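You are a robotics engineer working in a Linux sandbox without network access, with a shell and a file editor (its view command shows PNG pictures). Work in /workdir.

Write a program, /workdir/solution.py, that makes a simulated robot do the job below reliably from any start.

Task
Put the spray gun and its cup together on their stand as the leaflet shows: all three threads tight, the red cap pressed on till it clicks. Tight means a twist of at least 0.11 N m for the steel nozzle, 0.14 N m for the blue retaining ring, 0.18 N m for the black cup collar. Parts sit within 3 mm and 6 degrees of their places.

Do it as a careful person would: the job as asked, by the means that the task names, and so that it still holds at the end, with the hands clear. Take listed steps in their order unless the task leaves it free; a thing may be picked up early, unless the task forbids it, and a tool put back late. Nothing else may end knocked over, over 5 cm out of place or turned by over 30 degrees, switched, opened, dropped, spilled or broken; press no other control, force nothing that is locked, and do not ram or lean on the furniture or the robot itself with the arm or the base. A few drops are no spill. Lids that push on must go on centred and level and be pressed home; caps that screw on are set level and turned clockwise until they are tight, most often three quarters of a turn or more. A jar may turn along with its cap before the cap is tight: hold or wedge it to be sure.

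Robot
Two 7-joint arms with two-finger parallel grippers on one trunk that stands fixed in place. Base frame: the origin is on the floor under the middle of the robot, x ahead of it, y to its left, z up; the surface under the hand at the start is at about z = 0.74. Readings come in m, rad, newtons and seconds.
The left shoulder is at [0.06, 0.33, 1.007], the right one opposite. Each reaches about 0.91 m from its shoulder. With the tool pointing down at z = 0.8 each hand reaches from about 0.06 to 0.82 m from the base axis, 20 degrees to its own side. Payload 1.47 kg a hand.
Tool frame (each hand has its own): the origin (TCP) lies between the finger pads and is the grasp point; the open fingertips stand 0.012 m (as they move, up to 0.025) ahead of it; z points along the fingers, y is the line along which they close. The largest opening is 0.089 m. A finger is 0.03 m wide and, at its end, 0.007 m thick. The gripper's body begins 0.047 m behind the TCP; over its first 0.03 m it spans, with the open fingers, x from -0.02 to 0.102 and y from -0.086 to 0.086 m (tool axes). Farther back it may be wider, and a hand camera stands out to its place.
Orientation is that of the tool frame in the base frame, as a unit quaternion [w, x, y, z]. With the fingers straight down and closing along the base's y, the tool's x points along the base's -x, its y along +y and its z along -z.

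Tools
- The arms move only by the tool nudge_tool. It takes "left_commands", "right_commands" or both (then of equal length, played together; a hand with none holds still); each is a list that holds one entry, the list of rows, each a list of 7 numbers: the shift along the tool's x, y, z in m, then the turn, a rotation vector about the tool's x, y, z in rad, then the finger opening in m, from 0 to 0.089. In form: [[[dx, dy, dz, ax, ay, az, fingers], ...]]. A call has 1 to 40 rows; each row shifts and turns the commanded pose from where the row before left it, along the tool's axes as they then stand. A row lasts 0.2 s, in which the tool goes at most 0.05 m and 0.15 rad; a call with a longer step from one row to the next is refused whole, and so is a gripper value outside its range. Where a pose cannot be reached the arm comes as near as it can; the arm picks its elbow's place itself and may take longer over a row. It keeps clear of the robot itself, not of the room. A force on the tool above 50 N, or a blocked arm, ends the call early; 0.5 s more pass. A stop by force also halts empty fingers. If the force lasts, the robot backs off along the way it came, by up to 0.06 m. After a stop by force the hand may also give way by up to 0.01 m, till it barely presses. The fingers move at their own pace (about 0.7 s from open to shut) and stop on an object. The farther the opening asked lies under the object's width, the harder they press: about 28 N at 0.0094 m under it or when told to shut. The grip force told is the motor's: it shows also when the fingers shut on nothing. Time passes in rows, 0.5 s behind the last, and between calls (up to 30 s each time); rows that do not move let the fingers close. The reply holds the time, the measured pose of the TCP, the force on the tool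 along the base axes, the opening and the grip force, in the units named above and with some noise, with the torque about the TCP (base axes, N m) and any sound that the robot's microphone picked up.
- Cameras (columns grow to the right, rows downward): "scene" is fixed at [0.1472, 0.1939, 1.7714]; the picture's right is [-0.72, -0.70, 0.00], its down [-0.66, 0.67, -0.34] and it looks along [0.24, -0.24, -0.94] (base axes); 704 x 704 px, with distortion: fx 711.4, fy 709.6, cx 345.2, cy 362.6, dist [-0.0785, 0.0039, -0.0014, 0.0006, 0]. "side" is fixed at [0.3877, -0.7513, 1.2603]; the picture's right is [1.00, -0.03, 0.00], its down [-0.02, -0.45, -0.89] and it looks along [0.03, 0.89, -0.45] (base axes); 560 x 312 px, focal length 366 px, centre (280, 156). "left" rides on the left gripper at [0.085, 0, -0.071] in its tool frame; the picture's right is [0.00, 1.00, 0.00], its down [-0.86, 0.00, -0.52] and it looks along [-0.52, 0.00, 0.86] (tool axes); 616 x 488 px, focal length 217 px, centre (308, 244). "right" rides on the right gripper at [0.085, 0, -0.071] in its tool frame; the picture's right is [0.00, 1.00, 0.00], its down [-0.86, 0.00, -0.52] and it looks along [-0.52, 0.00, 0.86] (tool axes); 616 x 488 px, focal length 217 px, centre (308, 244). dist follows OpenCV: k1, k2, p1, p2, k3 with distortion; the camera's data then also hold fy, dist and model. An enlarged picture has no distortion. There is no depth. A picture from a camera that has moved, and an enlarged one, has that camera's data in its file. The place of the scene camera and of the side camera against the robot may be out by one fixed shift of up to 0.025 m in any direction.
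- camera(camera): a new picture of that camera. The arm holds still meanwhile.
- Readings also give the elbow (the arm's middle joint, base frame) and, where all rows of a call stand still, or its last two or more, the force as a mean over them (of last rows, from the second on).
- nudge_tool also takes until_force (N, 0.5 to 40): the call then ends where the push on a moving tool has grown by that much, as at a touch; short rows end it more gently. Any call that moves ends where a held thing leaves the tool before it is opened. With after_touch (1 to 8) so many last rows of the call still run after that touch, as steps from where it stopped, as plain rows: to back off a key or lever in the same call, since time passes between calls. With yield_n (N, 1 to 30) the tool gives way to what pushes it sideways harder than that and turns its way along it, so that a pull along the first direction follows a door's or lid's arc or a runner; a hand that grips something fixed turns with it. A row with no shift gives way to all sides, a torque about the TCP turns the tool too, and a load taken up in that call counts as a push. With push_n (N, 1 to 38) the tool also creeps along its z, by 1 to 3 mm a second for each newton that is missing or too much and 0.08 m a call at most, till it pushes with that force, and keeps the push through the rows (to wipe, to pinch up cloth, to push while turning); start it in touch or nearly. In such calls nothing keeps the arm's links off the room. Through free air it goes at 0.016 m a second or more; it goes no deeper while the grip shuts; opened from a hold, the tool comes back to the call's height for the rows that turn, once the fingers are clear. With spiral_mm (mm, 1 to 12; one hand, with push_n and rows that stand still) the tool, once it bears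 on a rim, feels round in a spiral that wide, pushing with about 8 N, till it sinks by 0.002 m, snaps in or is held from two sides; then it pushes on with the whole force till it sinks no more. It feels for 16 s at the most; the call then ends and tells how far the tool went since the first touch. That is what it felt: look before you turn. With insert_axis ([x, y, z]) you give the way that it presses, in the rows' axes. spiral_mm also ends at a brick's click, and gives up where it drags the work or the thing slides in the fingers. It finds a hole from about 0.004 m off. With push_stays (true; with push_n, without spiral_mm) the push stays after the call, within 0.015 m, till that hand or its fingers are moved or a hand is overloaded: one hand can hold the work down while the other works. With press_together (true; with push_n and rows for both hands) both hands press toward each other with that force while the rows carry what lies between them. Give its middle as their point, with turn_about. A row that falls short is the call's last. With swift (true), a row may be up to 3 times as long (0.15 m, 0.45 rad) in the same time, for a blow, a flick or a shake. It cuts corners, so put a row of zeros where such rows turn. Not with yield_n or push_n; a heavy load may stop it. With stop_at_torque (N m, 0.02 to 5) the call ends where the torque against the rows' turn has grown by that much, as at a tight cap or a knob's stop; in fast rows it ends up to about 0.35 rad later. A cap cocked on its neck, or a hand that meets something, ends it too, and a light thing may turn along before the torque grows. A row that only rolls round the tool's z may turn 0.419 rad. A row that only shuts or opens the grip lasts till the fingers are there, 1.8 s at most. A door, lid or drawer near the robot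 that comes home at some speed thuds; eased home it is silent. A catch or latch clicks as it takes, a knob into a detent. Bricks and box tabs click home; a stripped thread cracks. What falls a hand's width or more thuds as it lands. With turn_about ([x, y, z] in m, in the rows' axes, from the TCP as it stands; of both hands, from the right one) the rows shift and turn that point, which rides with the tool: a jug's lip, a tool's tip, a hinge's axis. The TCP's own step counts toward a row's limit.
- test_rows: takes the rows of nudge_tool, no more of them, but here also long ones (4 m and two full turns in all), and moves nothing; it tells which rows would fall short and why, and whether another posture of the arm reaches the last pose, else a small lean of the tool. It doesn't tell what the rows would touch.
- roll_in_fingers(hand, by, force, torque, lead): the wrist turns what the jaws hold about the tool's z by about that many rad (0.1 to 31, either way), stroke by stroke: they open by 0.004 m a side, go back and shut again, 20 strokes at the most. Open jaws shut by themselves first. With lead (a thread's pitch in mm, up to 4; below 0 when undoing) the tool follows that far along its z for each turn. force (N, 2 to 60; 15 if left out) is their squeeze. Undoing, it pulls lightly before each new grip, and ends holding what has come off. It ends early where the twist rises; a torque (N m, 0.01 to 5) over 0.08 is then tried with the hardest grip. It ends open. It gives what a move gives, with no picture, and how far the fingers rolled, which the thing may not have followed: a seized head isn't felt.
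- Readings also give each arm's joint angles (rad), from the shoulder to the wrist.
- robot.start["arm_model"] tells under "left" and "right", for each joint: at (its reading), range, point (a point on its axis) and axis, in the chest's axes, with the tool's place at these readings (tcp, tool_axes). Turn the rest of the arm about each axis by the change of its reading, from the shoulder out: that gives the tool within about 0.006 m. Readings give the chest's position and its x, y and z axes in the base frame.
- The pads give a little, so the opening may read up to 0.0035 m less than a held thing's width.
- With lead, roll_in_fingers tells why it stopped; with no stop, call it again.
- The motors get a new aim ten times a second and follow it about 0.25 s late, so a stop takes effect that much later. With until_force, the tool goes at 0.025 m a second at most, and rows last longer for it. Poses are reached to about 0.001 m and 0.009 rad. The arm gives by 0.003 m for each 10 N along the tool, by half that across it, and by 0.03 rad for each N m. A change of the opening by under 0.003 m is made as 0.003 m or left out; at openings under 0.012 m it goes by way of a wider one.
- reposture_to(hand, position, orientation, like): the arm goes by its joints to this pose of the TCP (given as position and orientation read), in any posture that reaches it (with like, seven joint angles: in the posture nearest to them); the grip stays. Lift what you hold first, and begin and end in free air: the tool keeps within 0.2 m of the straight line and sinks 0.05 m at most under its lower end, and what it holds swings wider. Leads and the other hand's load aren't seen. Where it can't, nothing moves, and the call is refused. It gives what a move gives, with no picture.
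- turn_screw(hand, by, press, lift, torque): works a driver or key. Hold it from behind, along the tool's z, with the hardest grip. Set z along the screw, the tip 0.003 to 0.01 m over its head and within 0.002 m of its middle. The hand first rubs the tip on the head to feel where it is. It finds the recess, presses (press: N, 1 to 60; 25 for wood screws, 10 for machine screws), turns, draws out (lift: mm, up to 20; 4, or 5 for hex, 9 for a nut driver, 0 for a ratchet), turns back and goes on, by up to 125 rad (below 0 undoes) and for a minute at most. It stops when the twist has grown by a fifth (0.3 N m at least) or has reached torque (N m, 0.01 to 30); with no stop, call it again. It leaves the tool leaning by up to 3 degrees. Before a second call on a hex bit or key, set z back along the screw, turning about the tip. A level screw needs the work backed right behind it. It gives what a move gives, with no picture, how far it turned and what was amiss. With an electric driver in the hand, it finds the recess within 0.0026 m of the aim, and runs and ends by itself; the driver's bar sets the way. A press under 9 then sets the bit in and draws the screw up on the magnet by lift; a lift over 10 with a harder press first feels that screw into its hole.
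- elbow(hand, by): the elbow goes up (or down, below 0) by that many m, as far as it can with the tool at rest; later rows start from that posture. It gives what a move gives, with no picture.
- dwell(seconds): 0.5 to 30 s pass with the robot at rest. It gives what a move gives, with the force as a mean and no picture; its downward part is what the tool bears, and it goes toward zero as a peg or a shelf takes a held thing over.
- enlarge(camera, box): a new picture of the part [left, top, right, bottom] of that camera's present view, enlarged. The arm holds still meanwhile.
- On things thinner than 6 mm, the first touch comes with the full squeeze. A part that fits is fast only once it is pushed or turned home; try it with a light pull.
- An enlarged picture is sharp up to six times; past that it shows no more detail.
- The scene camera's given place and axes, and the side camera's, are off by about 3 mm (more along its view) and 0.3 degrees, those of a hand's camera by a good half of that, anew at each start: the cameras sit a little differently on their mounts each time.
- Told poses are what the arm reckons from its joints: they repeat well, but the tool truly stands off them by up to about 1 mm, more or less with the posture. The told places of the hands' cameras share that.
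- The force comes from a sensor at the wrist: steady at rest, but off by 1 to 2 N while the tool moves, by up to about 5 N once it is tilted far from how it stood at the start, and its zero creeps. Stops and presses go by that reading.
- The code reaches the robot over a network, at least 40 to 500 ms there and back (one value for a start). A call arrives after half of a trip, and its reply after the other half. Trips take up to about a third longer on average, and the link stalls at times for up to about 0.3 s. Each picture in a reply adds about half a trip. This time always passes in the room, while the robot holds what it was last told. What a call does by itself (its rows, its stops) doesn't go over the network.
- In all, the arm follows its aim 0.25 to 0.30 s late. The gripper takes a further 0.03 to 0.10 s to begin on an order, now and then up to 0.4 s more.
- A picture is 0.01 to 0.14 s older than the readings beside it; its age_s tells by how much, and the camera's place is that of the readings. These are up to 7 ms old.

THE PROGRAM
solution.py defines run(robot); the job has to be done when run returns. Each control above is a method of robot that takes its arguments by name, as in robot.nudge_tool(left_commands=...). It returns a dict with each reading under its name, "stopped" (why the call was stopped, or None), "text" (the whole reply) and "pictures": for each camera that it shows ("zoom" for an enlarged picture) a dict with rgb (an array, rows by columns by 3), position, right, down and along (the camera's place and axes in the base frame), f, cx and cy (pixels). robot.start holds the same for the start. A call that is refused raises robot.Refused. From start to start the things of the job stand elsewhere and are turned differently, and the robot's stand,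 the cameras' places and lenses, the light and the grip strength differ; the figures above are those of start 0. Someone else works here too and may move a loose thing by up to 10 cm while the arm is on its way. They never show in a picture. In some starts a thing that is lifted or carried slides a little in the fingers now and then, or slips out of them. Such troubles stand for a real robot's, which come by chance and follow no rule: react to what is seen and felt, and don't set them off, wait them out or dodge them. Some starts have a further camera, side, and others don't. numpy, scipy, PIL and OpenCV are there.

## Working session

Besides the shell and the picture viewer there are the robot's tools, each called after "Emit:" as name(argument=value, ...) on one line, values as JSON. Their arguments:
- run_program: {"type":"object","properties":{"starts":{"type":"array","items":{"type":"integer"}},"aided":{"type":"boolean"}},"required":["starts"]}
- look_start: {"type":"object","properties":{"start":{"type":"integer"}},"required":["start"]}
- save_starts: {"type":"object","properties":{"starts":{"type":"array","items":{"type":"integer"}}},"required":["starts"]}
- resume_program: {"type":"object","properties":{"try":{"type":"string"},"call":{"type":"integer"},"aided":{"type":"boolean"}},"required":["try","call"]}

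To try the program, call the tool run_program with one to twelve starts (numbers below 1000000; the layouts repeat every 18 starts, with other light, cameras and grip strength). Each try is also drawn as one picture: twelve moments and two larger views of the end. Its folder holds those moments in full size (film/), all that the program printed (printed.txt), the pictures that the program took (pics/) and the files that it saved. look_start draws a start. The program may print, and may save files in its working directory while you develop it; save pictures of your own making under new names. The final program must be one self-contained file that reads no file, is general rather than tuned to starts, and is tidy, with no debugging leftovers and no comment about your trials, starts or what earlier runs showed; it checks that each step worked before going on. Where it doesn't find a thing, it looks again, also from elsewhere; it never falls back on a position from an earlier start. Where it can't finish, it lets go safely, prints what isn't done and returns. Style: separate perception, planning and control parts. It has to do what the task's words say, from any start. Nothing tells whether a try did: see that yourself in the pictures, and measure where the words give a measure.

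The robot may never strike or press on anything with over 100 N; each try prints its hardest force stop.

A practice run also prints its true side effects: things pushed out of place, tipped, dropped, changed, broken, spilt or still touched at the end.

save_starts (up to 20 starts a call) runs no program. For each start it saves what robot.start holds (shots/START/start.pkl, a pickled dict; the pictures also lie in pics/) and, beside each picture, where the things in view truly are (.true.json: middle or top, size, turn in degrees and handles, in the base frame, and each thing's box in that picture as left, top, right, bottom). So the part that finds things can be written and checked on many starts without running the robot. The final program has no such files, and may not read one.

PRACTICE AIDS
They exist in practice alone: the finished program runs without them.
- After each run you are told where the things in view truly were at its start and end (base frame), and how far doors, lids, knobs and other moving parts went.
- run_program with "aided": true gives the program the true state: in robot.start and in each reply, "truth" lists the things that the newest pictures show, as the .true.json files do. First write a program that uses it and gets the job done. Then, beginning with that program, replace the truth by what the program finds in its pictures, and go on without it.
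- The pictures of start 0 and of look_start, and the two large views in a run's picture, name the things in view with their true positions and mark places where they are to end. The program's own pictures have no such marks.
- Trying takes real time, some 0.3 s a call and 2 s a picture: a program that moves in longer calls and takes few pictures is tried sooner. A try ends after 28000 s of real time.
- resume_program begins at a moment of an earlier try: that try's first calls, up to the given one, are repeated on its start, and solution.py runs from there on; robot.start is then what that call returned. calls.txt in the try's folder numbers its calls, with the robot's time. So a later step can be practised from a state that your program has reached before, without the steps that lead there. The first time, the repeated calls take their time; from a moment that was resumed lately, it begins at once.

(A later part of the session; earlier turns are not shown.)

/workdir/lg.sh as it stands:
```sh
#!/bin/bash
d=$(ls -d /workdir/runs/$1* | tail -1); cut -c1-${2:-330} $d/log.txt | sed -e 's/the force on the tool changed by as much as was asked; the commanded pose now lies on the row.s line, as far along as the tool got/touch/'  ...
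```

Emit:
run_program(starts=[156,157,158,159,160,161,162,163], aided=true)

```text
start 156: the program ran to its end; ended at 691 s after 313 calls; force stops 0; side effects: none; picture: runs/034_start156/film.png
truly, at the start (base frame, m): needle spring middle [0.418, -0.141, 0.752], turned -2.0 degrees; paint needle middle [0.403, 0.001, 0.775], turned -82.0 degrees; white gasket middle [0.411, -0.053, 0.757], turned -82.0 degrees; black baffle ring middle [0.608, -0.267, 0.744], turned 139.0 degrees; brass air cap middle [0.313, -0.123, 0.758], turned 90.0 degrees; grey outer cup middle [0.538, 0.292, 0.772], turned -105.0 degrees; white cup liner middle [0.38, 0.155, 0.769], turned 134.0 degrees; green strainer middle [0.439, 0.313, 0.751], turned 126.0 degrees; yellow cup lid middle [0.573, 0.177, 0.758], turned -158.0 degrees; steel nozzle middle [0.615, -0.09, 0.752], turned -5.0 degrees; blue retaining ring middle [0.39, -0.274, 0.753], turned 43.0 degrees; black cup collar middle [0.604, 0.038, 0.748], turned -5.0 degrees; red spout cap middle [0.374, -0.186, 0.748], turned -65.0 degrees; parts block middle [0.404, -0.004, 0.748], turned -82.0 degrees
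truly, at the end (base frame, m): needle spring middle [0.671, -0.201, 0.752], turned -123.0 degrees; paint needle middle [0.403, 0.001, 0.775], turned -64.0 degrees; white gasket middle [0.411, -0.053, 0.757], turned -82.0 degrees; black baffle ring middle [0.608, -0.267, 0.744], turned 139.0 degrees; brass air cap middle [0.312, -0.123, 0.758], turned 86.0 degrees; grey outer cup middle [0.538, 0.292, 0.772], turned -105.0 degrees; white cup liner middle [0.38, 0.155, 0.769], turned 134.0 degrees; green strainer middle [0.441, 0.313, 0.751], turned 122.0 degrees; yellow cup lid middle [0.616, 0.101, 0.758], turned -146.0 degrees; steel nozzle middle [0.615, -0.09, 0.752], turned -5.0 degrees; blue retaining ring middle [0.388, -0.273, 0.753], turned 43.0 degrees; black cup collar middle [0.604, 0.038, 0.748], turned -5.0 degrees; red spout cap middle [0.692, -0.284, 0.748], turned -34.0 degrees; white mailer right front ear middle [0.358, 0.483, 0.741], turned to -0.0 degrees (shut 90.0, open 0.0); white mailer right inner wall middle [0.437, 0.419, 0.741], turned to 0.0 degrees (shut 90.0, open 0.0); white mailer right wall top middle [0.437, 0.448, 0.741], turned to 0.0 degrees (shut 90.0, open 0.0)
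truly, parts that move: white mailer right front ear turns from 90 (shut) to 0 (open) degrees: -0 at the start, -0 to -0 on the way, -0 at the end; white mailer right inner wall turns from 90 (shut) to 0 (open) degrees: 0 at the start, 0 to 0 on the way, 0 at the end; white mailer right wall top turns from 90 (shut) to 0 (open) degrees: 0 at the start, 0 to 0 on the way, 0 at the end
[94] needle spring ([402.0, -134.0, 745.0], 90) -> 0 off 1 39 []
[131] paint needle ([403.0, 1.0, 775.0], 0) -> 0 off 0 23 []
[167] brass air cap ([312.0, -123.0, 758.0], 0) -> 0 off 0 23 []
[206] green strainer ([441.0, 313.0, 751.0], 0) -> 0 off 1 23 []
[254] yellow cup lid ([616.0, 101.0, 758.0], 0) -> 0 off 1 33 []
[308] red spout cap ([358.0, -179.0, 751.0], 90) -> 0 off 4 38 []

start 157: the program ran to its end; ended at 1181 s after 457 calls; force stops 0; side effects: none; picture: runs/034_start157/film.png
truly, at the start (base frame, m): needle spring middle [0.397, -0.212, 0.752], turned -121.0 degrees; paint needle middle [0.485, 0.004, 0.775], turned -92.0 degrees; white gasket middle [0.483, -0.051, 0.757], turned -92.0 degrees; black baffle ring middle [0.701, -0.193, 0.744], turned 62.0 degrees; brass air cap middle [0.568, -0.163, 0.758], turned 18.0 degrees; grey outer cup middle [0.669, 0.078, 0.772], turned 55.0 degrees; white cup liner middle [0.68, -0.01, 0.769], turned -56.0 degrees; green strainer middle [0.684, 0.243, 0.751], turned 108.0 degrees; yellow cup lid middle [0.397, 0.151, 0.758], turned -50.0 degrees; steel nozzle middle [0.494, 0.154, 0.752], turned -83.0 degrees; blue retaining ring middle [0.45, -0.135, 0.753], turned -152.0 degrees; black cup collar middle [0.601, 0.318, 0.748], turned -169.0 degrees; red spout cap middle [0.463, -0.277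, 0.748], turned 115.0 degrees; parts block middle [0.485, -0.001, 0.748], turned -92.0 degrees
truly, at the end (base frame, m): needle spring middle [0.39, 0.053, 0.752], turned -77.0 degrees; paint needle middle [0.405, -0.213, 0.769], turned 21.0 degrees; white gasket middle [0.483, -0.051, 0.757], turned -92.0 degrees; black baffle ring middle [0.701, -0.193, 0.744], turned 62.0 degrees; brass air cap middle [0.626, -0.184, 0.758], turned 12.0 degrees; grey outer cup middle [0.463, 0.273, 0.772], turned 70.0 degrees; white cup liner middle [0.728, 0.025, 0.763], turned -52.0 degrees; green strainer middle [0.684, 0.243, 0.751], turned 108.0 degrees; yellow cup lid middle [0.427, 0.126, 0.758], turned -53.0 degrees; steel nozzle middle [0.559, 0.233, 0.752], turned 88.0 degrees; blue retaining ring middle [0.45, -0.135, 0.753], turned -152.0 degrees; black cup collar middle [0.601, 0.318, 0.748], turned -169.0 degrees; red spout cap middle [0.463, -0.277, 0.748], turned 115.0 degrees; white mailer right front ear middle [0.408, 0.533, 0.741], turned to -0.0 degrees (shut 90.0, open 0.0); white mailer right inner wall middle [0.487, 0.469, 0.741], turned to 0.0 degrees (shut 90.0, open 0.0); white mailer right wall top middle [0.487, 0.498, 0.741], turned to 0.0 degrees (shut 90.0, open 0.0)
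truly, parts that move: white mailer right front ear turns from 90 (shut) to 0 (open) degrees: -0 at the start, -0 to -0 on the way, -0 at the end; white mailer right inner wall turns from 90 (shut) to 0 (open) degrees: 0 at the start, 0 to 0 on the way, 0 at the end; white mailer right wall top turns from 90 (shut) to 0 (open) degrees: 0 at the start, 0 to 0 on the way, 0 at the end
[98] needle spring ([343.0, -257.0, 745.0], 90) -> 0 off 1 39 []
[173] paint needle ([395.0, 28.0, 745.0], 90) -> 0 off 0 60 []
[252] steel nozzle ([609.0, 175.0, 749.0], 118) -> 0 off 1 63 []
[260] Trying again: the brass air cap is not where it was.
[319] brass air cap ([626.0, -184.0, 758.0], 0) -> 0 off 0 23 []
[413] white cup liner ([728.0, 25.0, 763.0], 87) -> 87 off False 82 ['there is no room for the fingers at the white cup liner', 'there is no room for the fingers at the white cup liner', 'there is no room for the fingers at the white cup liner', 'FAILED']
[452] yellow cup lid ([427.0, 126.0, 758.0], 0) -> 0 off 0 23 []

start 158: the program ran to its end; ended at 660 s after 309 calls; force stops 0; side effects: none; picture: runs/034_start158/film.png
truly, at the start (base frame, m): needle spring middle [0.642, 0.08, 0.752], turned -120.0 degrees; paint needle middle [0.378, 0.199, 0.775], turned -69.0 degrees; white gasket middle [0.397, 0.148, 0.757], turned -69.0 degrees; black baffle ring middle [0.398, -0.152, 0.744], turned 128.0 degrees; brass air cap middle [0.524, -0.15, 0.758], turned -99.0 degrees; grey outer cup middle [0.487, 0.309, 0.772], turned -79.0 degrees; white cup liner middle [0.613, 0.208, 0.769], turned 119.0 degrees; green strainer middle [0.423, 0.403, 0.751], turned 104.0 degrees; yellow cup lid middle [0.544, 0.441, 0.758], turned 164.0 degrees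; steel nozzle middle [0.573, -0.171, 0.752], turned 112.0 degrees; blue retaining ring middle [0.498, -0.084, 0.753], turned -179.0 degrees; black cup collar middle [0.61, 0.314, 0.748], turned 4.0 degrees; red spout cap middle [0.353, -0.094, 0.748], turned -130.0 degrees; parts block middle [0.379, 0.195, 0.748], turned -69.0 degrees
truly, at the end (base frame, m): needle spring middle [0.642, 0.08, 0.752], turned -120.0 degrees; paint needle middle [0.731, 0.35, 0.769], turned 43.0 degrees; white gasket middle [0.397, 0.148, 0.757], turned -69.0 degrees; black baffle ring middle [0.455, -0.014, 0.744], turned -151.0 degrees; brass air cap middle [0.524, -0.15, 0.758], turned -99.0 degrees; grey outer cup middle [0.692, 0.433, 0.772], turned -2.0 degrees; white cup liner middle [0.613, 0.208, 0.769], turned 119.0 degrees; green strainer middle [0.423, 0.403, 0.751], turned 104.0 degrees; yellow cup lid middle [0.554, 0.431, 0.758], turned 167.0 degrees; steel nozzle middle [0.619, -0.118, 0.752], turned 106.0 degrees; blue retaining ring middle [0.493, -0.062, 0.753], turned 174.0 degrees; black cup collar middle [0.61, 0.313, 0.748], turned 4.0 degrees; red spout cap middle [0.353, -0.094, 0.748], turned -130.0 degrees; green thumb nut middle [0.523, -0.424, 0.748], turned 90.0 degrees; white mailer right inner wall middle [0.437, 0.569, 0.741], turned to 0.0 degrees (shut 90.0, open 0.0); white mailer right wall top middle [0.437, 0.598, 0.741], turned to 0.0 degrees (shut 90.0, open 0.0)
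truly, parts that move: white mailer right inner wall turns from 90 (shut) to 0 (open) degrees: 0 at the start, 0 to 0 on the way, 0 at the end; white mailer right wall top turns from 90 (shut) to 0 (open) degrees: 0 at the start, 0 to 0 on the way, 0 at the end; white mailer right lid wing turns from 90 (shut) to 0 (open) degrees: 0 at the start, 0 to 0 on the way, 0 at the end; white mailer right back ear turns from 90 (shut) to 0 (open) degrees: 0 at the start, 0 to 0 on the way, 0 at the end
[101] paint needle ([480.0, 132.0, 754.0], 71) -> 0 off 2 39 []
[140] black baffle ring ([455.0, -14.0, 744.0], 0) -> 0 off 1 23 []
[177] steel nozzle ([619.0, -118.0, 752.0], 0) -> 0 off 1 23 []
[216] blue retaining ring ([493.0, -62.0, 753.0], 0) -> 0 off 0 23 []
[271] grey outer cup ([560.0, 350.0, 765.0], 90) -> 0 off 1 41 []
[306] yellow cup lid ([554.0, 431.0, 758.0], 0) -> 0 off 1 23 []

start 159: the program ran to its end; ended at 780 s after 340 calls; force stops 0; side effects: none; picture: runs/034_start159/film.png
truly, at the start (base frame, m): needle spring middle [0.494, 0.365, 0.752], turned 79.0 degrees; paint needle middle [0.461, 0.128, 0.775], turned -87.0 degrees; white gasket middle [0.464, 0.073, 0.757], turned -87.0 degrees; black baffle ring middle [0.432, 0.394, 0.744], turned -7.0 degrees; brass air cap middle [0.458, -0.032, 0.758], turned -68.0 degrees; grey outer cup middle [0.45, 0.28, 0.772], turned 23.0 degrees; white cup liner middle [0.615, 0.349, 0.769], turned -21.0 degrees; green strainer middle [0.374, 0.033, 0.751], turned -115.0 degrees; yellow cup lid middle [0.612, -0.086, 0.758], turned 6.0 degrees; steel nozzle middle [0.656, 0.005, 0.752], turned -91.0 degrees; blue retaining ring middle [0.443, -0.17, 0.753], turned 78.0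 degrees; black cup collar middle [0.706, 0.355, 0.748], turned 94.0 degrees; red spout cap middle [0.531, -0.134, 0.748], turned -75.0 degrees; white mailer right inner wall middle [0.487, 0.569, 0.741], turned to 0.0 degrees (shut 90.0, open 0.0); white mailer right wall top middle [0.487, 0.598, 0.741], turned to 0.0 degrees (shut 90.0, open 0.0); orange brush box middle [0.635, 0.525, 0.748], turned -6.0 degrees
truly, at the end (base frame, m): needle spring middle [0.508, 0.359, 0.745], turned 68.0 degrees; paint needle middle [0.461, 0.128, 0.775], turned -102.0 degrees; white gasket middle [0.464, 0.073, 0.757], turned -87.0 degrees; black baffle ring middle [0.432, 0.394, 0.744], turned -7.0 degrees; brass air cap middle [0.458, -0.032, 0.758], turned -68.0 degrees; grey outer cup middle [0.564, 0.454, 0.772], turned -29.0 degrees; white cup liner middle [0.705, 0.232, 0.769], turned 33.0 degrees; green strainer middle [0.369, 0.028, 0.751], turned -111.0 degrees; yellow cup lid middle [0.604, -0.092, 0.758], turned -5.0 degrees; steel nozzle middle [0.669, 0.002, 0.752], turned -76.0 degrees; blue retaining ring middle [0.443, -0.17, 0.753], turned 78.0 degrees; black cup collar middle [0.706, 0.355, 0.748], turned 94.0 degrees; red spout cap middle [0.531, -0.134, 0.748], turned -75.0 degrees; white mailer right inner wall middle [0.487, 0.569, 0.741], turned to 0.0 degrees (shut 90.0, open 0.0); white mailer right front ear middle [0.408, 0.633, 0.741], turned to -0.0 degrees (shut 90.0, open 0.0); green thumb nut middle [0.573, -0.424, 0.748], turned 90.0 degrees
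truly, parts that move: white mailer right inner wall turns from 90 (shut) to 0 (open) degrees: 0 at the start, 0 to 0 on the way, 0 at the end; white mailer right wall top turns from 90 (shut) to 0 (open) degrees: 0 at the start, 0 to 0 on the way, 0 at the end; white mailer right front ear turns from 90 (shut) to 0 (open) degrees: -0 at the start, -0 to -0 on the way, -0 at the end; white mailer right back ear turns from 90 (shut) to 0 (open) degrees: 0 at the start, 0 to 0 on the way, 0 at the end
[80] paint needle ([461.0, 128.0, 775.0], 0) -> 0 off 1 23 []
[119] steel nozzle ([669.0, 2.0, 752.0], 0) -> 0 off 1 23 []
[210] grey outer cup ([588.0, 488.0, 766.0], 90) -> 0 off 2 75 ['the fingers did not close on the fallen grey outer cup']
[262] white cup liner ([654.0, 299.0, 763.0], 87) -> 0 off 2 40 []
[299] green strainer ([369.0, 28.0, 751.0], 0) -> 0 off 1 23 []
[336] yellow cup lid ([604.0, -92.0, 758.0], 0) -> 0 off 0 23 []

start 160: the program ran to its end; ended at 2206 s after 683 calls; force stops 0; side effects: sg cup on the floor; sg lid on the floor; picture: runs/034_start160/film.png
truly, at the start (base frame, m): needle spring middle [0.412, 0.008, 0.752], turned 59.0 degrees; paint needle middle [0.47, 0.077, 0.775], turned -102.0 degrees; white gasket middle [0.459, 0.023, 0.757], turned -102.0 degrees; black baffle ring middle [0.492, -0.17, 0.744], turned 16.0 degrees; brass air cap middle [0.502, -0.254, 0.758], turned 163.0 degrees; grey outer cup middle [0.638, 0.207, 0.772], turned 17.0 degrees; white cup liner middle [0.602, 0.35, 0.769], turned 169.0 degrees; green strainer middle [0.388, 0.272, 0.751], turned 81.0 degrees; yellow cup lid middle [0.379, 0.115, 0.758], turned 36.0 degrees; steel nozzle middle [0.651, -0.191, 0.752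], turned 130.0 degrees; blue retaining ring middle [0.693, -0.084, 0.753], turned -30.0 degrees; black cup collar middle [0.715, 0.033, 0.748], turned -7.0 degrees; red spout cap middle [0.653, -0.023, 0.748], turned 46.0 degrees; parts block middle [0.469, 0.072, 0.748], turned -102.0 degrees
truly, at the end (base frame, m): needle spring middle [0.412, 0.008, 0.752], turned 59.0 degrees; paint needle middle [0.47, 0.077, 0.775], turned -102.0 degrees; white gasket middle [0.459, 0.023, 0.757], turned -102.0 degrees; black baffle ring middle [0.492, -0.17, 0.744], turned 16.0 degrees; brass air cap middle [0.502, -0.254, 0.758], turned 163.0 degrees; grey outer cup middle [0.142, 0.451, 0.026], turned -135.0 degrees; white cup liner middle [0.602, 0.35, 0.769], turned 169.0 degrees; green strainer middle [0.388, 0.272, 0.751], turned 81.0 degrees; yellow cup lid middle [0.123, 0.117, 0.063], turned -69.0 degrees; steel nozzle middle [0.776, -0.494, 0.75], turned -120.0 degrees; blue retaining ring middle [0.444, -0.091, 0.753], turned 7.0 degrees; black cup collar middle [0.504, 0.233, 0.748], turned 7.0 degrees; red spout cap middle [0.721, -0.002, 0.748], turned 21.0 degrees; white mailer right front ear middle [0.408, 0.533, 0.741], turned to -0.0 degrees (shut 90.0, open 0.0); white mailer right inner wall middle [0.487, 0.469, 0.741], turned to 0.0 degrees (shut 90.0, open 0.0); white mailer right wall top middle [0.487, 0.498, 0.741], turned to 0.0 degrees (shut 90.0, open 0.0)
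truly, parts that move: white mailer right front ear turns from 90 (shut) to 0 (open) degrees: -0 at the start, -0 to -0 on the way, -0 at the end; white mailer right inner wall turns from 90 (shut) to 0 (open) degrees: 0 at the start, 0 to 0 on the way, 0 at the end; white mailer right wall top turns from 90 (shut) to 0 (open) degrees: 0 at the start, 0 to 0 on the way, 0 at the end
[207] steel nozzle ([776.0, -494.0, 750.0], 90) -> 90 off False 151 ['there is no room for the fingers at the steel nozzle', 'the steel nozzle was not found', 'the steel nozzle was not found', 'FAILED']
[303] blue retaining ring ([643.0, -21.0, 753.0], 180) -> 180 off 4 78 []
[437] grey outer cup ([127.0, 437.0, 26.0], 90) -> 90 off False 115 ['there is no room for the fingers at the grey outer cup', 'there is no room for the fingers at the grey outer cup', 'there is no room for the fingers at the grey outer cup', 'FAILED']
[587] yellow cup lid ([123.0, 117.0, 63.0], 126) -> 126 off False 135 ['the yellow cup lid was not found', 'the yellow cup lid was not found', 'the yellow cup lid was not found', 'FAILED']
[626] black cup collar ([730.0, 43.0, 748.0], 0) -> 0 off 1 23 []
[680] red spout cap ([721.0, -2.0, 748.0], 0) -> 0 off 1 23 []

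start 161: the program ran to its end; ended at 921 s after 413 calls; force stops 0; side effects: none; picture: runs/034_start161/film.png
truly, at the start (base frame, m): needle spring middle [0.438, -0.071, 0.752], turned 154.0 degrees; paint needle middle [0.367, 0.024, 0.775], turned -90.0 degrees; white gasket middle [0.367, -0.031, 0.757], turned -90.0 degrees; black baffle ring middle [0.452, 0.204, 0.744], turned -89.0 degrees; brass air cap middle [0.446, -0.159, 0.758], turned -156.0 degrees; grey outer cup middle [0.634, -0.046, 0.772], turned 24.0 degrees; white cup liner middle [0.507, 0.27, 0.769], turned -72.0 degrees; green strainer middle [0.401, 0.302, 0.751], turned -158.0 degrees; yellow cup lid middle [0.61, 0.246, 0.758], turned -118.0 degrees; steel nozzle middle [0.617, -0.19, 0.752], turned 82.0 degrees; blue retaining ring middle [0.545, -0.184, 0.753], turned -71.0 degrees; black cup collar middle [0.606, 0.156, 0.748], turned 112.0 degrees; red spout cap middle [0.368, -0.243, 0.748], turned 29.0 degrees; parts block middle [0.367, 0.019, 0.748], turned -90.0 degrees; white mailer right inner wall middle [0.437, 0.469, 0.741], turned to 0.0 degrees (shut 90.0, open 0.0); orange brush box middle [0.585, 0.425, 0.748], turned -6.0 degrees
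truly, at the end (base frame, m): needle spring middle [0.374, 0.17, 0.752], turned -43.0 degrees; paint needle middle [0.367, 0.024, 0.775], turned -90.0 degrees; white gasket middle [0.367, -0.031, 0.757], turned -90.0 degrees; black baffle ring middle [0.452, 0.204, 0.744], turned -89.0 degrees; brass air cap middle [0.446, -0.159, 0.758], turned -156.0 degrees; grey outer cup middle [0.634, -0.046, 0.772], turned 24.0 degrees; white cup liner middle [0.504, 0.258, 0.769], turned -74.0 degrees; green strainer middle [0.401, 0.302, 0.751], turned -158.0 degrees; yellow cup lid middle [0.612, 0.247, 0.758], turned -120.0 degrees; steel nozzle middle [0.638, -0.236, 0.752], turned -53.0 degrees; blue retaining ring middle [0.539, -0.174, 0.753], turned -76.0 degrees; black cup collar middle [0.711, 0.334, 0.748], turned 90.0 degrees; red spout cap middle [0.353, -0.13, 0.748], turned 18.0 degrees; white mailer right front ear middle [0.358, 0.533, 0.741], turned to -0.0 degrees (shut 90.0, open 0.0); white mailer right inner wall middle [0.437, 0.469, 0.741], turned to 0.0 degrees (shut 90.0, open 0.0); white mailer right wall top middle [0.437, 0.498, 0.741], turned to 0.0 degrees (shut 90.0, open 0.0)
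truly, parts that move: white mailer right inner wall turns from 90 (shut) to 0 (open) degrees: 0 at the start, 0 to 0 on the way, 0 at the end; white mailer right front ear turns from 90 (shut) to 0 (open) degrees: -0 at the start, -0 to -0 on the way, -0 at the end; white mailer right wall top turns from 90 (shut) to 0 (open) degrees: 0 at the start, 0 to 0 on the way, 0 at the end; white mailer right lid wing turns from 90 (shut) to 0 (open) degrees: 0 at the start, 0 to 0 on the way, 0 at the end; white mailer right back ear turns from 90 (shut) to 0 (open) degrees: 0 at the start, 0 to 0 on the way, 0 at the end
[97] needle spring ([438.0, -99.0, 745.0], 90) -> 0 off 4 38 []
[152] steel nozzle ([664.0, -194.0, 749.0], 118) -> 0 off 6 39 []
[191] blue retaining ring ([539.0, -174.0, 753.0], 0) -> 0 off 1 23 []
[228] yellow cup lid ([612.0, 247.0, 758.0], 0) -> 0 off 0 23 []
[320] black cup collar ([496.0, 219.0, 748.0], 180) -> 0 off 3 75 []
[405] red spout cap ([339.0, -276.0, 748.0], 180) -> 0 off 0 66 []

start 162: the program ran to its end; ended at 530 s after 243 calls; force stops 0; side effects: sg cup is still touched; picture: runs/034_start162/film.png
truly, at the start (base frame, m): needle spring middle [0.427, 0.088, 0.752], turned -104.0 degrees; paint needle middle [0.393, -0.004, 0.775], turned -119.0 degrees; white gasket middle [0.367, -0.052, 0.757], turned -119.0 degrees; black baffle ring middle [0.401, -0.244, 0.744], turned 102.0 degrees; brass air cap middle [0.448, -0.179, 0.758], turned 33.0 degrees; grey outer cup middle [0.344, 0.193, 0.772], turned 19.0 degrees; white cup liner middle [0.519, 0.297, 0.769], turned 87.0 degrees; green strainer middle [0.431, 0.207, 0.751], turned -112.0 degrees; yellow cup lid middle [0.377, 0.347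, 0.758], turned -87.0 degrees; steel nozzle middle [0.305, 0.014, 0.752], turned 163.0 degrees; blue retaining ring middle [0.649, -0.053, 0.753], turned -92.0 degrees; black cup collar middle [0.618, 0.176, 0.748], turned 78.0 degrees; red spout cap middle [0.645, -0.176, 0.748], turned -102.0 degrees; parts block middle [0.391, -0.009, 0.748], turned -119.0 degrees
truly, at the end (base frame, m): needle spring middle [0.427, 0.088, 0.752], turned -104.0 degrees; paint needle middle [0.354, -0.172, 0.769], turned -31.0 degrees; white gasket middle [0.367, -0.052, 0.757], turned -119.0 degrees; black baffle ring middle [0.4, -0.243, 0.744], turned 103.0 degrees; brass air cap middle [0.712, 0.293, 0.758], turned -142.0 degrees; grey outer cup middle [0.338, 0.413, 1.069], turned 40.0 degrees; white cup liner middle [0.519, 0.297, 0.769], turned 87.0 degrees; green strainer middle [0.431, 0.207, 0.751], turned -112.0 degrees; yellow cup lid middle [0.377, 0.347, 0.758], turned -87.0 degrees; steel nozzle middle [0.305, 0.014, 0.752], turned 163.0 degrees; blue retaining ring middle [0.653, -0.055, 0.753], turned -96.0 degrees; black cup collar middle [0.618, 0.176, 0.748], turned 78.0 degrees; red spout cap middle [0.645, -0.176, 0.748], turned -102.0 degrees; white mailer right front ear middle [0.358, 0.533, 0.741], turned to -0.0 degrees (shut 90.0, open 0.0); white mailer right inner wall middle [0.437, 0.469, 0.741], turned to 0.0 degrees (shut 90.0, open 0.0); white mailer right wall top middle [0.437, 0.498, 0.741], turned to 0.0 degrees (shut 90.0, open 0.0)
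truly, parts that move: white mailer right front ear turns from 90 (shut) to 0 (open) degrees: -0 at the start, -0 to -0 on the way, -0 at the end; white mailer right inner wall turns from 90 (shut) to 0 (open) degrees: 0 at the start, 0 to 0 on the way, 0 at the end; white mailer right wall top turns from 90 (shut) to 0 (open) degrees: 0 at the start, 0 to 0 on the way, 0 at the end; white mailer right lid wing turns from 90 (shut) to 0 (open) degrees: 0 at the start, 0 to 0 on the way, 0 at the end; white mailer right back ear turns from 90 (shut) to 0 (open) degrees: 0 at the start, 0 to 0 on the way, 0 at the end
[96] paint needle ([339.0, 85.0, 745.0], 90) -> 0 off 1 39 []
[153] brass air cap ([402.0, -276.0, 754.0], 95) -> 0 off 1 43 []
[191] blue retaining ring ([653.0, -55.0, 753.0], 0) -> 0 off 0 23 []
[237] grey outer cup ([308.0, 294.0, 766.0], 90) -> 90 off False 32 ['there is no free place for the grey outer cup', 'there is no free place for the grey outer cup', 'there is no free place for the grey outer cup', 'FAILED']
[238] stuck there is no free place for the grey outer cup
[239] While clearing up: there is no free place for the grey outer cup.

start 163: the program ran to its end; ended at 882 s after 381 calls; force stops 0; side effects: sg stopper is still touched; picture: runs/034_start163/film.png
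truly, at the start (base frame, m): needle spring middle [0.607, -0.034, 0.752], turned -60.0 degrees; paint needle middle [0.362, 0.073, 0.775], turned -64.0 degrees; white gasket middle [0.386, 0.024, 0.757], turned -64.0 degrees; black baffle ring middle [0.647, -0.04, 0.744], turned 170.0 degrees; brass air cap middle [0.414, -0.087, 0.758], turned -107.0 degrees; grey outer cup middle [0.586, 0.244, 0.772], turned -90.0 degrees; white cup liner middle [0.612, 0.038, 0.769], turned -123.0 degrees; green strainer middle [0.446, 0.266, 0.751], turned 111.0 degrees; yellow cup lid middle [0.352, 0.244, 0.758], turned -92.0 degrees; steel nozzle middle [0.43, -0.22, 0.752], turned 3.0 degrees; blue retaining ring middle [0.522, -0.128, 0.753], turned 11.0 degrees; black cup collar middle [0.623, 0.152, 0.748], turned 72.0 degrees; red spout cap middle [0.622, -0.213, 0.748], turned -161.0 degrees; parts block middle [0.364, 0.069, 0.748], turned -64.0 degrees; green thumb nut middle [0.523, -0.474, 0.748], turned 90.0 degrees; steel washer middle [0.59, -0.472, 0.757], turned 90.0 degrees
truly, at the end (base frame, m): needle spring middle [0.553, -0.202, 0.752], turned 53.0 degrees; paint needle middle [0.692, 0.262, 0.769], turned -25.0 degrees; white gasket middle [0.384, 0.024, 0.757], turned -64.0 degrees; black baffle ring middle [0.648, -0.044, 0.744], turned 167.0 degrees; brass air cap middle [0.414, -0.087, 0.758], turned -107.0 degrees; grey outer cup middle [0.586, 0.244, 0.772], turned -90.0 degrees; white cup liner middle [0.415, 0.164, 0.769], turned -47.0 degrees; green strainer middle [0.438, 0.265, 0.751], turned 120.0 degrees; yellow cup lid middle [0.352, 0.244, 0.758], turned -92.0 degrees; steel nozzle middle [0.583, -0.187, 0.752], turned 140.0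 degrees; blue retaining ring middle [0.522, -0.128, 0.753], turned 11.0 degrees; black cup collar middle [0.623, 0.152, 0.748], turned 72.0 degrees; red spout cap middle [0.331, -0.424, 1.054], turned 47.0 degrees; white mailer right inner wall middle [0.437, 0.519, 0.741], turned to 0.0 degrees (shut 90.0, open 0.0); white mailer right front ear middle [0.358, 0.583, 0.741], turned to -0.0 degrees (shut 90.0, open 0.0); white mailer right wall top middle [0.437, 0.548, 0.741], turned to 0.0 degrees (shut 90.0, open 0.0)
truly, parts that move: white mailer right inner wall turns from 90 (shut) to 0 (open) degrees: 0 at the start, 0 to 0 on the way, 0 at the end; white mailer right front ear turns from 90 (shut) to 0 (open) degrees: -0 at the start, -0 to -0 on the way, -0 at the end; white mailer right wall top turns from 90 (shut) to 0 (open) degrees: 0 at the start, 0 to 0 on the way, 0 at the end; white mailer right lid wing turns from 90 (shut) to 0 (open) degrees: 0 at the start, 0 to 0 on the way, 0 at the end
[97] needle spring ([605.0, -56.0, 745.0], 90) -> 0 off 2 38 []
[150] paint needle ([367.0, 72.0, 776.0], 12) -> 0 off 1 39 []
[208] steel nozzle ([436.0, -259.0, 749.0], 118) -> 0 off 3 40 []
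[287] white cup liner ([657.0, -8.0, 763.0], 87) -> 0 off 2 65 []
[326] green strainer ([438.0, 265.0, 751.0], 0) -> 0 off 1 23 []
[375] red spout cap ([590.0, -246.0, 748.0], 180) -> 180 off False 35 ['there is no free place for the red spout cap', 'there is no free place for the red spout cap', 'there is no free place for the red spout cap', 'FAILED']
[376] stuck there is no free place for the red spout cap
[377] While clearing up: there is no free place for the red spout cap.
```

```bash
cd /workdir; ./lg.sh 034_start160 250 | grep -v "measure\|survey" | head -70
```

```text
[27] calibrate ([3.1, 1.4, -0.1, -0.5, -4.4, -0.6], [[569.3, 4.2, 884.0], [569.4, 109.2, 748.0]])
[43] calibrate ([-0.6, -0.4, 3.2, 1.4, -1.5, -2.7], [[569.7, 5.5, 884.0], [569.5, 110.5, 748.0]])
[43] plan steel nozzle [650.1, -190.6, 740.0] right roll 5.9 lean 0 aside 0 room 23 t 65.3
[55]     dwell right |  | F [0.6, -0.5, 0.5]
[56] DROP steel nozzle from [650.6, -190.8, 740.0] -> ([776.0, -494.0, 750.0], 'tilt', 90)
[74]   fitted steel nozzle v074 rise 10.5 support 0.16 true ([206.7, -498.2, -140.0], 90, -120.0)
[76]   fitted steel nozzle v076 rise 9.5 support 0.16 true ([206.7, -498.2, -140.0], 90, -120.0)
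[78]   fitted steel nozzle v078 rise 15.0 support 0.18 true ([206.7, -498.2, -140.0], 90, -120.0)
[80]   fitted steel nozzle v080 rise 16.0 support 0.13 true ([206.7, -498.2, -140.0], 90, -120.0)
[88]   anyhow none steel nozzle v084 v086 v088 at [843.5, 148.9, 748.0] true ([776.0, -494.0, 750.0], 90)
[94]   anyhow none steel nozzle v090 v092 v094 at [873.5, 156.9, 748.0] true ([776.0, -494.0, 750.0], 90)
[100]   anyhow none steel nozzle v096 v098 v100 at [813.5, 140.9, 748.0] true ([776.0, -494.0, 750.0], 90)
[108]   anyhow steel nozzle v104 v106 v108 at [569.3, 4.2, 878.0] score 0.00 sup 0.34 tilt 88 mid [561.3, -1.7, 750.9] true ([214.7, -492.3, -0.9], 90)
[108]   pinch None None cpu 21
[108] TROUBLE there is no room for the fingers at the steel nozzle
[126]   fitted steel nozzle v126 rise 11.5 support 0.15 true ([206.7, -498.2, -140.0], 90, -120.0)
[128]   fitted steel nozzle v128 rise 12.0 support 0.17 true ([206.7, -498.2, -140.0], 90, -120.0)
[130]   fitted steel nozzle v130 rise 14.0 support 0.19 true ([206.7, -498.2, -140.0], 90, -120.0)
[132]   fitted steel nozzle v132 rise 16.0 support 0.12 true ([206.7, -498.2, -140.0], 90, -120.0)
[142]   anyhow none steel nozzle v138 v140 v142 at [899.5, -63.1, 748.0] true ([776.0, -494.0, 750.0], 90)
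[150]   anyhow none steel nozzle v146 v148 v150 at [899.5, -145.1, 748.0] true ([776.0, -494.0, 750.0], 90)
[156]   anyhow none steel nozzle v152 v154 v156 at [899.5, -109.1, 748.0] true ([776.0, -494.0, 750.0], 90)
[166]   anyhow none steel nozzle v162 v164 v166 at [569.3, 4.2, 878.0] true ([776.0, -494.0, 750.0], 90)
[166] TROUBLE the steel nozzle was not found
[188]   anyhow none steel nozzle v184 v186 v188 at [899.5, -123.1, 748.0] true ([776.0, -494.0, 750.0], 90)
[196]   anyhow none steel nozzle v192 v194 v196 at [899.5, -189.1, 748.0] true ([776.0, -494.0, 750.0], 90)
[206]   anyhow none steel nozzle v202 v204 v206 at [899.5, 126.9, 748.0] true ([776.0, -494.0, 750.0], 90)
[206] TROUBLE the steel nozzle was not found
[207] PRINT steel nozzle ([776.0, -494.0, 750.0], 90) -> 90 off False 151 ['there is no room for the fingers at the steel nozzle', 'the steel nozzle was not found', 'the steel nozzle was not found', 'FAILED']
[207] plan blue retaining ring [693.4, -83.1, 740.0] right roll 1.3 lean 0 aside 0 room 27 t 685.0
[223]     right | heard: thud | F [-0.1, 0.1, 0.1]
[224]     dwell right |  | F [-0.3, 0.2, 0.0]
[225] DROP blue retaining ring from [693.0, -83.7, 740.0] -> ([643.0, -21.0, 753.0], 'tilt', 180)
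[243]   fitted blue retaining ring v243 rise 6.5 support 0.22 true ([73.7, -25.2, -120.0], 180, -143.0) 163.0
[245]   fitted blue retaining ring v245 rise 6.0 support 0.17 true ([73.7, -25.2, -120.0], 180, -143.0) 163.0
[247]   fitted blue retaining ring v247 rise 16.0 support 0.13 true ([73.7, -25.2, -120.0], 180, -143.0) 163.0
[249]   fitted blue retaining ring v249 rise 4.5 support 0.13 true ([73.7, -25.2, -120.0], 180, -143.0) 163.0
[259]   anyhow blue retaining ring v255 v257 v259 at [651.5, -19.1, 748.0] score 0.00 sup 0.65 tilt 178 mid [642.9, -20.4, 753.3] true ([0.1, -0.6, -0.3], 180)
[259]   pinch right roll 4.4 lean 24 slope 0 w 42.4 bite 11.9 cost 6.1 release 67 stands False [648.4, -25.3, 774.8] cpu 11
[267]   held v267 w 0.0424 true ([1.2, -0.1, 0.1], 180)
[267] plan blue retaining ring [661.2, -232.9, 740.0] right roll 4.3 lean 0 aside 0 room 55 t 854.1
[274]   set aside v274 [649.3, -237.6, 806.2] [-0.18  0.8   0.15  2.29 -0.45 -1.07 -0.08] true ([662.0, -234.0, 762.0], 90)
[282]   anyhow blue retaining ring v278 v280 v282 at [661.2, -232.9, 740.0] score 0.00 sup 0.52 tilt 88 mid [661.8, -233.5, 761.4] true ([0.2, -0.5, 0.6], 90)
[282]   pinch right roll 2.9 lean 36 slope 0 w 42.4 bite 14.8 cost 1.9 release -35 stands True [650.0, -238.7, 768.8] cpu 1
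[295]   held v295 w 0.0424 true ([-0.1, 0.1, 0.5], 90)
[295] plan blue retaining ring [443.1, -91.2, 740.0] right roll 2.9 lean 0 aside 0 room 21 t 938.5
[302]   set aside v302 [442.2, -86.8, 793.5] [ 0.96  0.36 -0.17  2.07 -0.56  1.07 -0.77] true ([444.0, -91.0, 753.0], 180)
[303] PRINT blue retaining ring ([643.0, -21.0, 753.0], 180) -> 180 off 4 78 []
[303] plan grey outer cup [637.7, 206.4, 740.0] left roll 4.7 lean 0 aside 0 room 53 t 952.7
[320]     left | heard: thud, thud | F [0.8, -0.5, -0.8]
[321]     dwell right | heard: thud, thud | F [0.2, 0.3, 0.1]
[322] DROP grey outer cup from [637.2, 206.1, 740.0] -> ([127.0, 437.0, 26.0], 'tilt', 90)
[340]   fitted grey outer cup v340 rise 8.0 support 0.19 true ([-427.4, 341.8, -751.0], 90, -135.0)
[342]   fitted grey outer cup v342 rise 10.0 support 0.17 true ([-427.4, 341.8, -751.0], 90, -135.0)
[344]   fitted grey outer cup v344 rise 3.0 support 0.19 true ([-427.4, 341.8, -751.0], 90, -135.0)
[346]   fitted grey outer cup v346 rise 11.5 support 0.22 true ([-427.4, 341.8, -751.0], 90, -135.0)
[354]   anyhow none grey outer cup v350 v352 v354 at [851.5, 150.9, 748.0] true ([142.0, 451.0, 26.0], 90)
[364]   anyhow grey outer cup v360 v362 v364 at [841.5, -105.1, 748.0] score 0.00 sup 0.42 tilt 82 mid [825.1, -113.5, 769.6] true ([-683.1, 564.5, -743.6], 90)
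[364]   pinch None None cpu 23
[364] TROUBLE there is no room for the fingers at the grey outer cup
[386]   anyhow none grey outer cup v382 v384 v386 at [897.5, -65.1, 748.0] true ([142.0, 451.0, 26.0], 90)
[394]   anyhow none grey outer cup v390 v392 v394 at [899.5, -139.1, 748.0] true ([142.0, 451.0, 26.0], 90)
[404]   anyhow none grey outer cup v400 v402 v404 at [899.5, 152.9, 748.0] true ([142.0, 451.0, 26.0], 90)
[414]   anyhow grey outer cup v410 v412 v414 at [825.1, -113.5, 769.6] score 0.00 sup 0.41 tilt 82 mid [815.2, -109.4, 785.6] true ([-673.2, 560.4, -759.6], 90)
[414]   pinch None None cpu 16
[414] TROUBLE there is no room for the fingers at the grey outer cup
[436]   anyhow grey outer cup v432 v434 v436 at [827.5, -67.1, 748.0] score 0.00 sup 0.38 tilt 89 mid [812.5, -92.7, 782.0] true ([-670.5, 543.7, -756.0], 90)
[436]   pinch None None cpu 16
[436] TROUBLE there is no room for the fingers at the grey outer cup
[437] PRINT grey outer cup ([127.0, 437.0, 26.0], 90) -> 90 off False 115 ['there is no room for the fingers at the grey outer cup', 'there is no room for the fingers at the grey outer cup', 'there is no room for the fingers at the grey outer cup', '
```

```bash
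cd /workdir && ./lg.sh 034_start162 250 | sed -n '/DROP grey/,$p' | head -14;  ./lg.sh 034_start163 250 | sed -n '/DROP red/,$p' | head -12; ./lg.sh 034_start157 250 | sed -n '/DROP white/,$p' | head -16; ./lg.sh 034_start159 250 | sed -n '/DROP grey/,/PRINT/p' | head -16
```

```text
[205] DROP grey outer cup from [343.9, 192.4, 740.0] -> ([308.0, 294.0, 766.0], 'tilt', 90)
[218] survey: missing [] sheets 2 clutter 9003 block True
[227]   anyhow grey outer cup v223 v225 v227 at [312.3, 281.2, 748.0] score 0.00 sup 0.57 tilt 89 mid [308.3, 293.7, 766.0] true ([-0.3, 0.3, 0.0], 90)
[227]   pinch left roll 1.2 lean 14 slope 0 w 51.6 bite 15.0 cost 1.1 release 75 stands True [304.5, 305.2, 772.5] cpu 6
[234]   held v234 w 0.0513 true ([-0.3, -0.1, 0.2], 90)
[234] TROUBLE there is no free place for the grey outer cup
[235]   held v235 w 0.0513 true ([-0.3, -0.1, 0.2], 90)
[235] TROUBLE there is no free place for the grey outer cup
[236]   held v236 w 0.0513 true ([-0.3, -0.1, 0.2], 90)
[236] TROUBLE there is no free place for the grey outer cup
[237] PRINT grey outer cup ([308.0, 294.0, 766.0], 90) -> 90 off False 32 ['there is no free place for the grey outer cup', 'there is no free place for the grey outer cup', 'there is no free place for the grey outer cup', 'FAILED']
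[238]   held v238 w 0.0513 true ([-0.3, -0.1, 0.2], 90)
[238] PRINT stuck there is no free place for the grey outer cup
[239]   held v239 w 0.0513 true ([-0.3, -0.1, 0.2], 90)
[340] DROP red spout cap from [621.7, -213.1, 740.0] -> ([590.0, -246.0, 748.0], 'tilt', 180)
[353] survey: missing [] sheets 2 clutter 8175 block True
[362]   anyhow red spout cap v358 v360 v362 at [589.9, -244.5, 748.0] score 0.00 sup 0.76 tilt 178 mid [589.9, -245.9, 748.4] true ([0.1, -0.1, -0.4], 180)
[362]   pinch right roll 0.7 lean 21 slope 0 w 21.8 bite 7.9 cost 6.5 release 65 stands False [579.2, -239.6, 769.3] cpu 5
[372]   held v372 w 0.0212 true ([-0.0, -0.2, 0.1], 180)
[372] TROUBLE there is no free place for the red spout cap
[373]   held v373 w 0.0212 true ([-0.0, -0.2, 0.1], 180)
[373] TROUBLE there is no free place for the red spout cap
[374]   held v374 w 0.0212 true ([-0.0, -0.2, 0.1], 180)
[374] TROUBLE there is no free place for the red spout cap
[375] PRINT red spout cap ([590.0, -246.0, 748.0], 180) -> 180 off False 35 ['there is no free place for the red spout cap', 'there is no free place for the red spout cap', 'there is no free place for the red spout cap', 'FAILED']
[376]   held v376 w 0.0212 true ([-0.0, -0.2, 0.1], 180)
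[331] DROP white cup liner from [681.1, -9.1, 740.0] -> ([728.0, 25.0, 763.0], 'tilt', 87)
[344] survey: missing [] sheets 1 clutter 6035 block True
[353]   anyhow white cup liner v349 v351 v353 at [736.0, 24.1, 748.0] score 0.00 sup 0.68 tilt 86 mid [728.0, 24.6, 763.7] true ([-0.0, 0.4, -0.7], 87)
[353]   pinch None None cpu 47
[353] plan grey outer cup [668.7, 77.9, 740.0] left roll 1.3 lean 0 aside 0 room 20 t 862.6
[355]   measure grey outer cup v355 ([668.4, 77.8, 740.0], 'shift', [-0.3, -0.1, 0.0], 0.55) true ([0.6, 0.2, 0.0], 0)
[357]   measure grey outer cup v357 ([668.7, 77.5, 740.0], 'shift', [0.3, -0.3, 0.0], 0.54) true ([0.3, 0.5, 0.0], 0)
[363]   held v363 w 0.0517 true ([-0.1, 0.3, 0.1], 0)
[363] plan grey outer cup [462.6, 273.7, 740.0] left roll 1.3 lean 0 aside 0 room 63 t 906.6
[368]   set aside v368 [464.3, 272.5, 823.9] [ 0.91 -0.13 -0.76  2.4  -0.12  0.84  1.92] true ([463.0, 273.0, 772.0], 0)
[368]   pinch None None cpu 40
[368] TROUBLE there is no room for the fingers at the white cup liner
[381] survey: missing [] sheets 1 clutter 7817 block True
[390]   anyhow white cup liner v386 v388 v390 at [736.0, 26.1, 748.0] score 0.00 sup 0.72 tilt 86 mid [728.0, 24.7, 763.7] true ([-0.0, 0.3, -0.7], 87)
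[390]   pinch None None cpu 46
[390] TROUBLE there is no room for the fingers at the white cup liner
[135] DROP grey outer cup from [450.1, 280.3, 740.0] -> ([588.0, 488.0, 766.0], 'tilt', 90)
[148] survey: missing [] sheets 1 clutter 6514 block True
[153]   fitted grey outer cup v153 rise 7.0 support 0.16 true ([18.5, 277.2, -17.0], 90, 77.0)
[155]   fitted grey outer cup v155 rise 4.0 support 0.16 true ([18.5, 277.2, -17.0], 90, 77.0)
[157]   fitted grey outer cup v157 rise 6.0 support 0.20 true ([18.5, 277.2, -17.0], 90, 77.0)
[159]   fitted grey outer cup v159 rise 10.5 support 0.20 true ([18.5, 277.2, -17.0], 90, 77.0)
[167]   anyhow grey outer cup v163 v165 v167 at [591.5, 489.4, 748.0] score 0.00 sup 0.65 tilt 89 mid [587.5, 488.4, 765.9] true ([0.5, -0.4, 0.1], 90)
[167]   pinch left roll 0.5 lean 22 slope 0 w 51.6 bite 15.0 cost 1.0 release 67 stands True [586.9, 488.5, 772.5] cpu 6
[175] TROUBLE the fingers did not close on the fallen grey outer cup
[188] survey: missing [] sheets 1 clutter 7376 block True
[197]   anyhow grey outer cup v193 v195 v197 at [587.5, 489.4, 748.0] score 0.00 sup 0.64 tilt 89 mid [587.5, 489.4, 765.9] true ([0.5, -0.4, 0.1], 90)
[197]   pinch left roll 0.5 lean 14 slope 0 w 51.6 bite 14.4 cost 1.1 release 75 stands True [563.3, 494.9, 773.6] cpu 1
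[203]   held v203 w 0.0512 true ([-0.6, 0.0, 0.8], 90)
[203] plan grey outer cup [562.1, 454.9, 740.0] left roll 0.6 lean 0 aside 0 room 56 t 469.0
[209]   set aside v209 [562.0, 455.2, 823.9] [-0.18  0.09  0.09  2.62 -2.65  0.92  2.93] true ([564.0, 454.0, 772.0], 0)
[210] PRINT grey outer cup ([588.0, 488.0, 766.0], 90) -> 0 off 2 75 ['the fingers did not close on the fallen grey outer cup']
```

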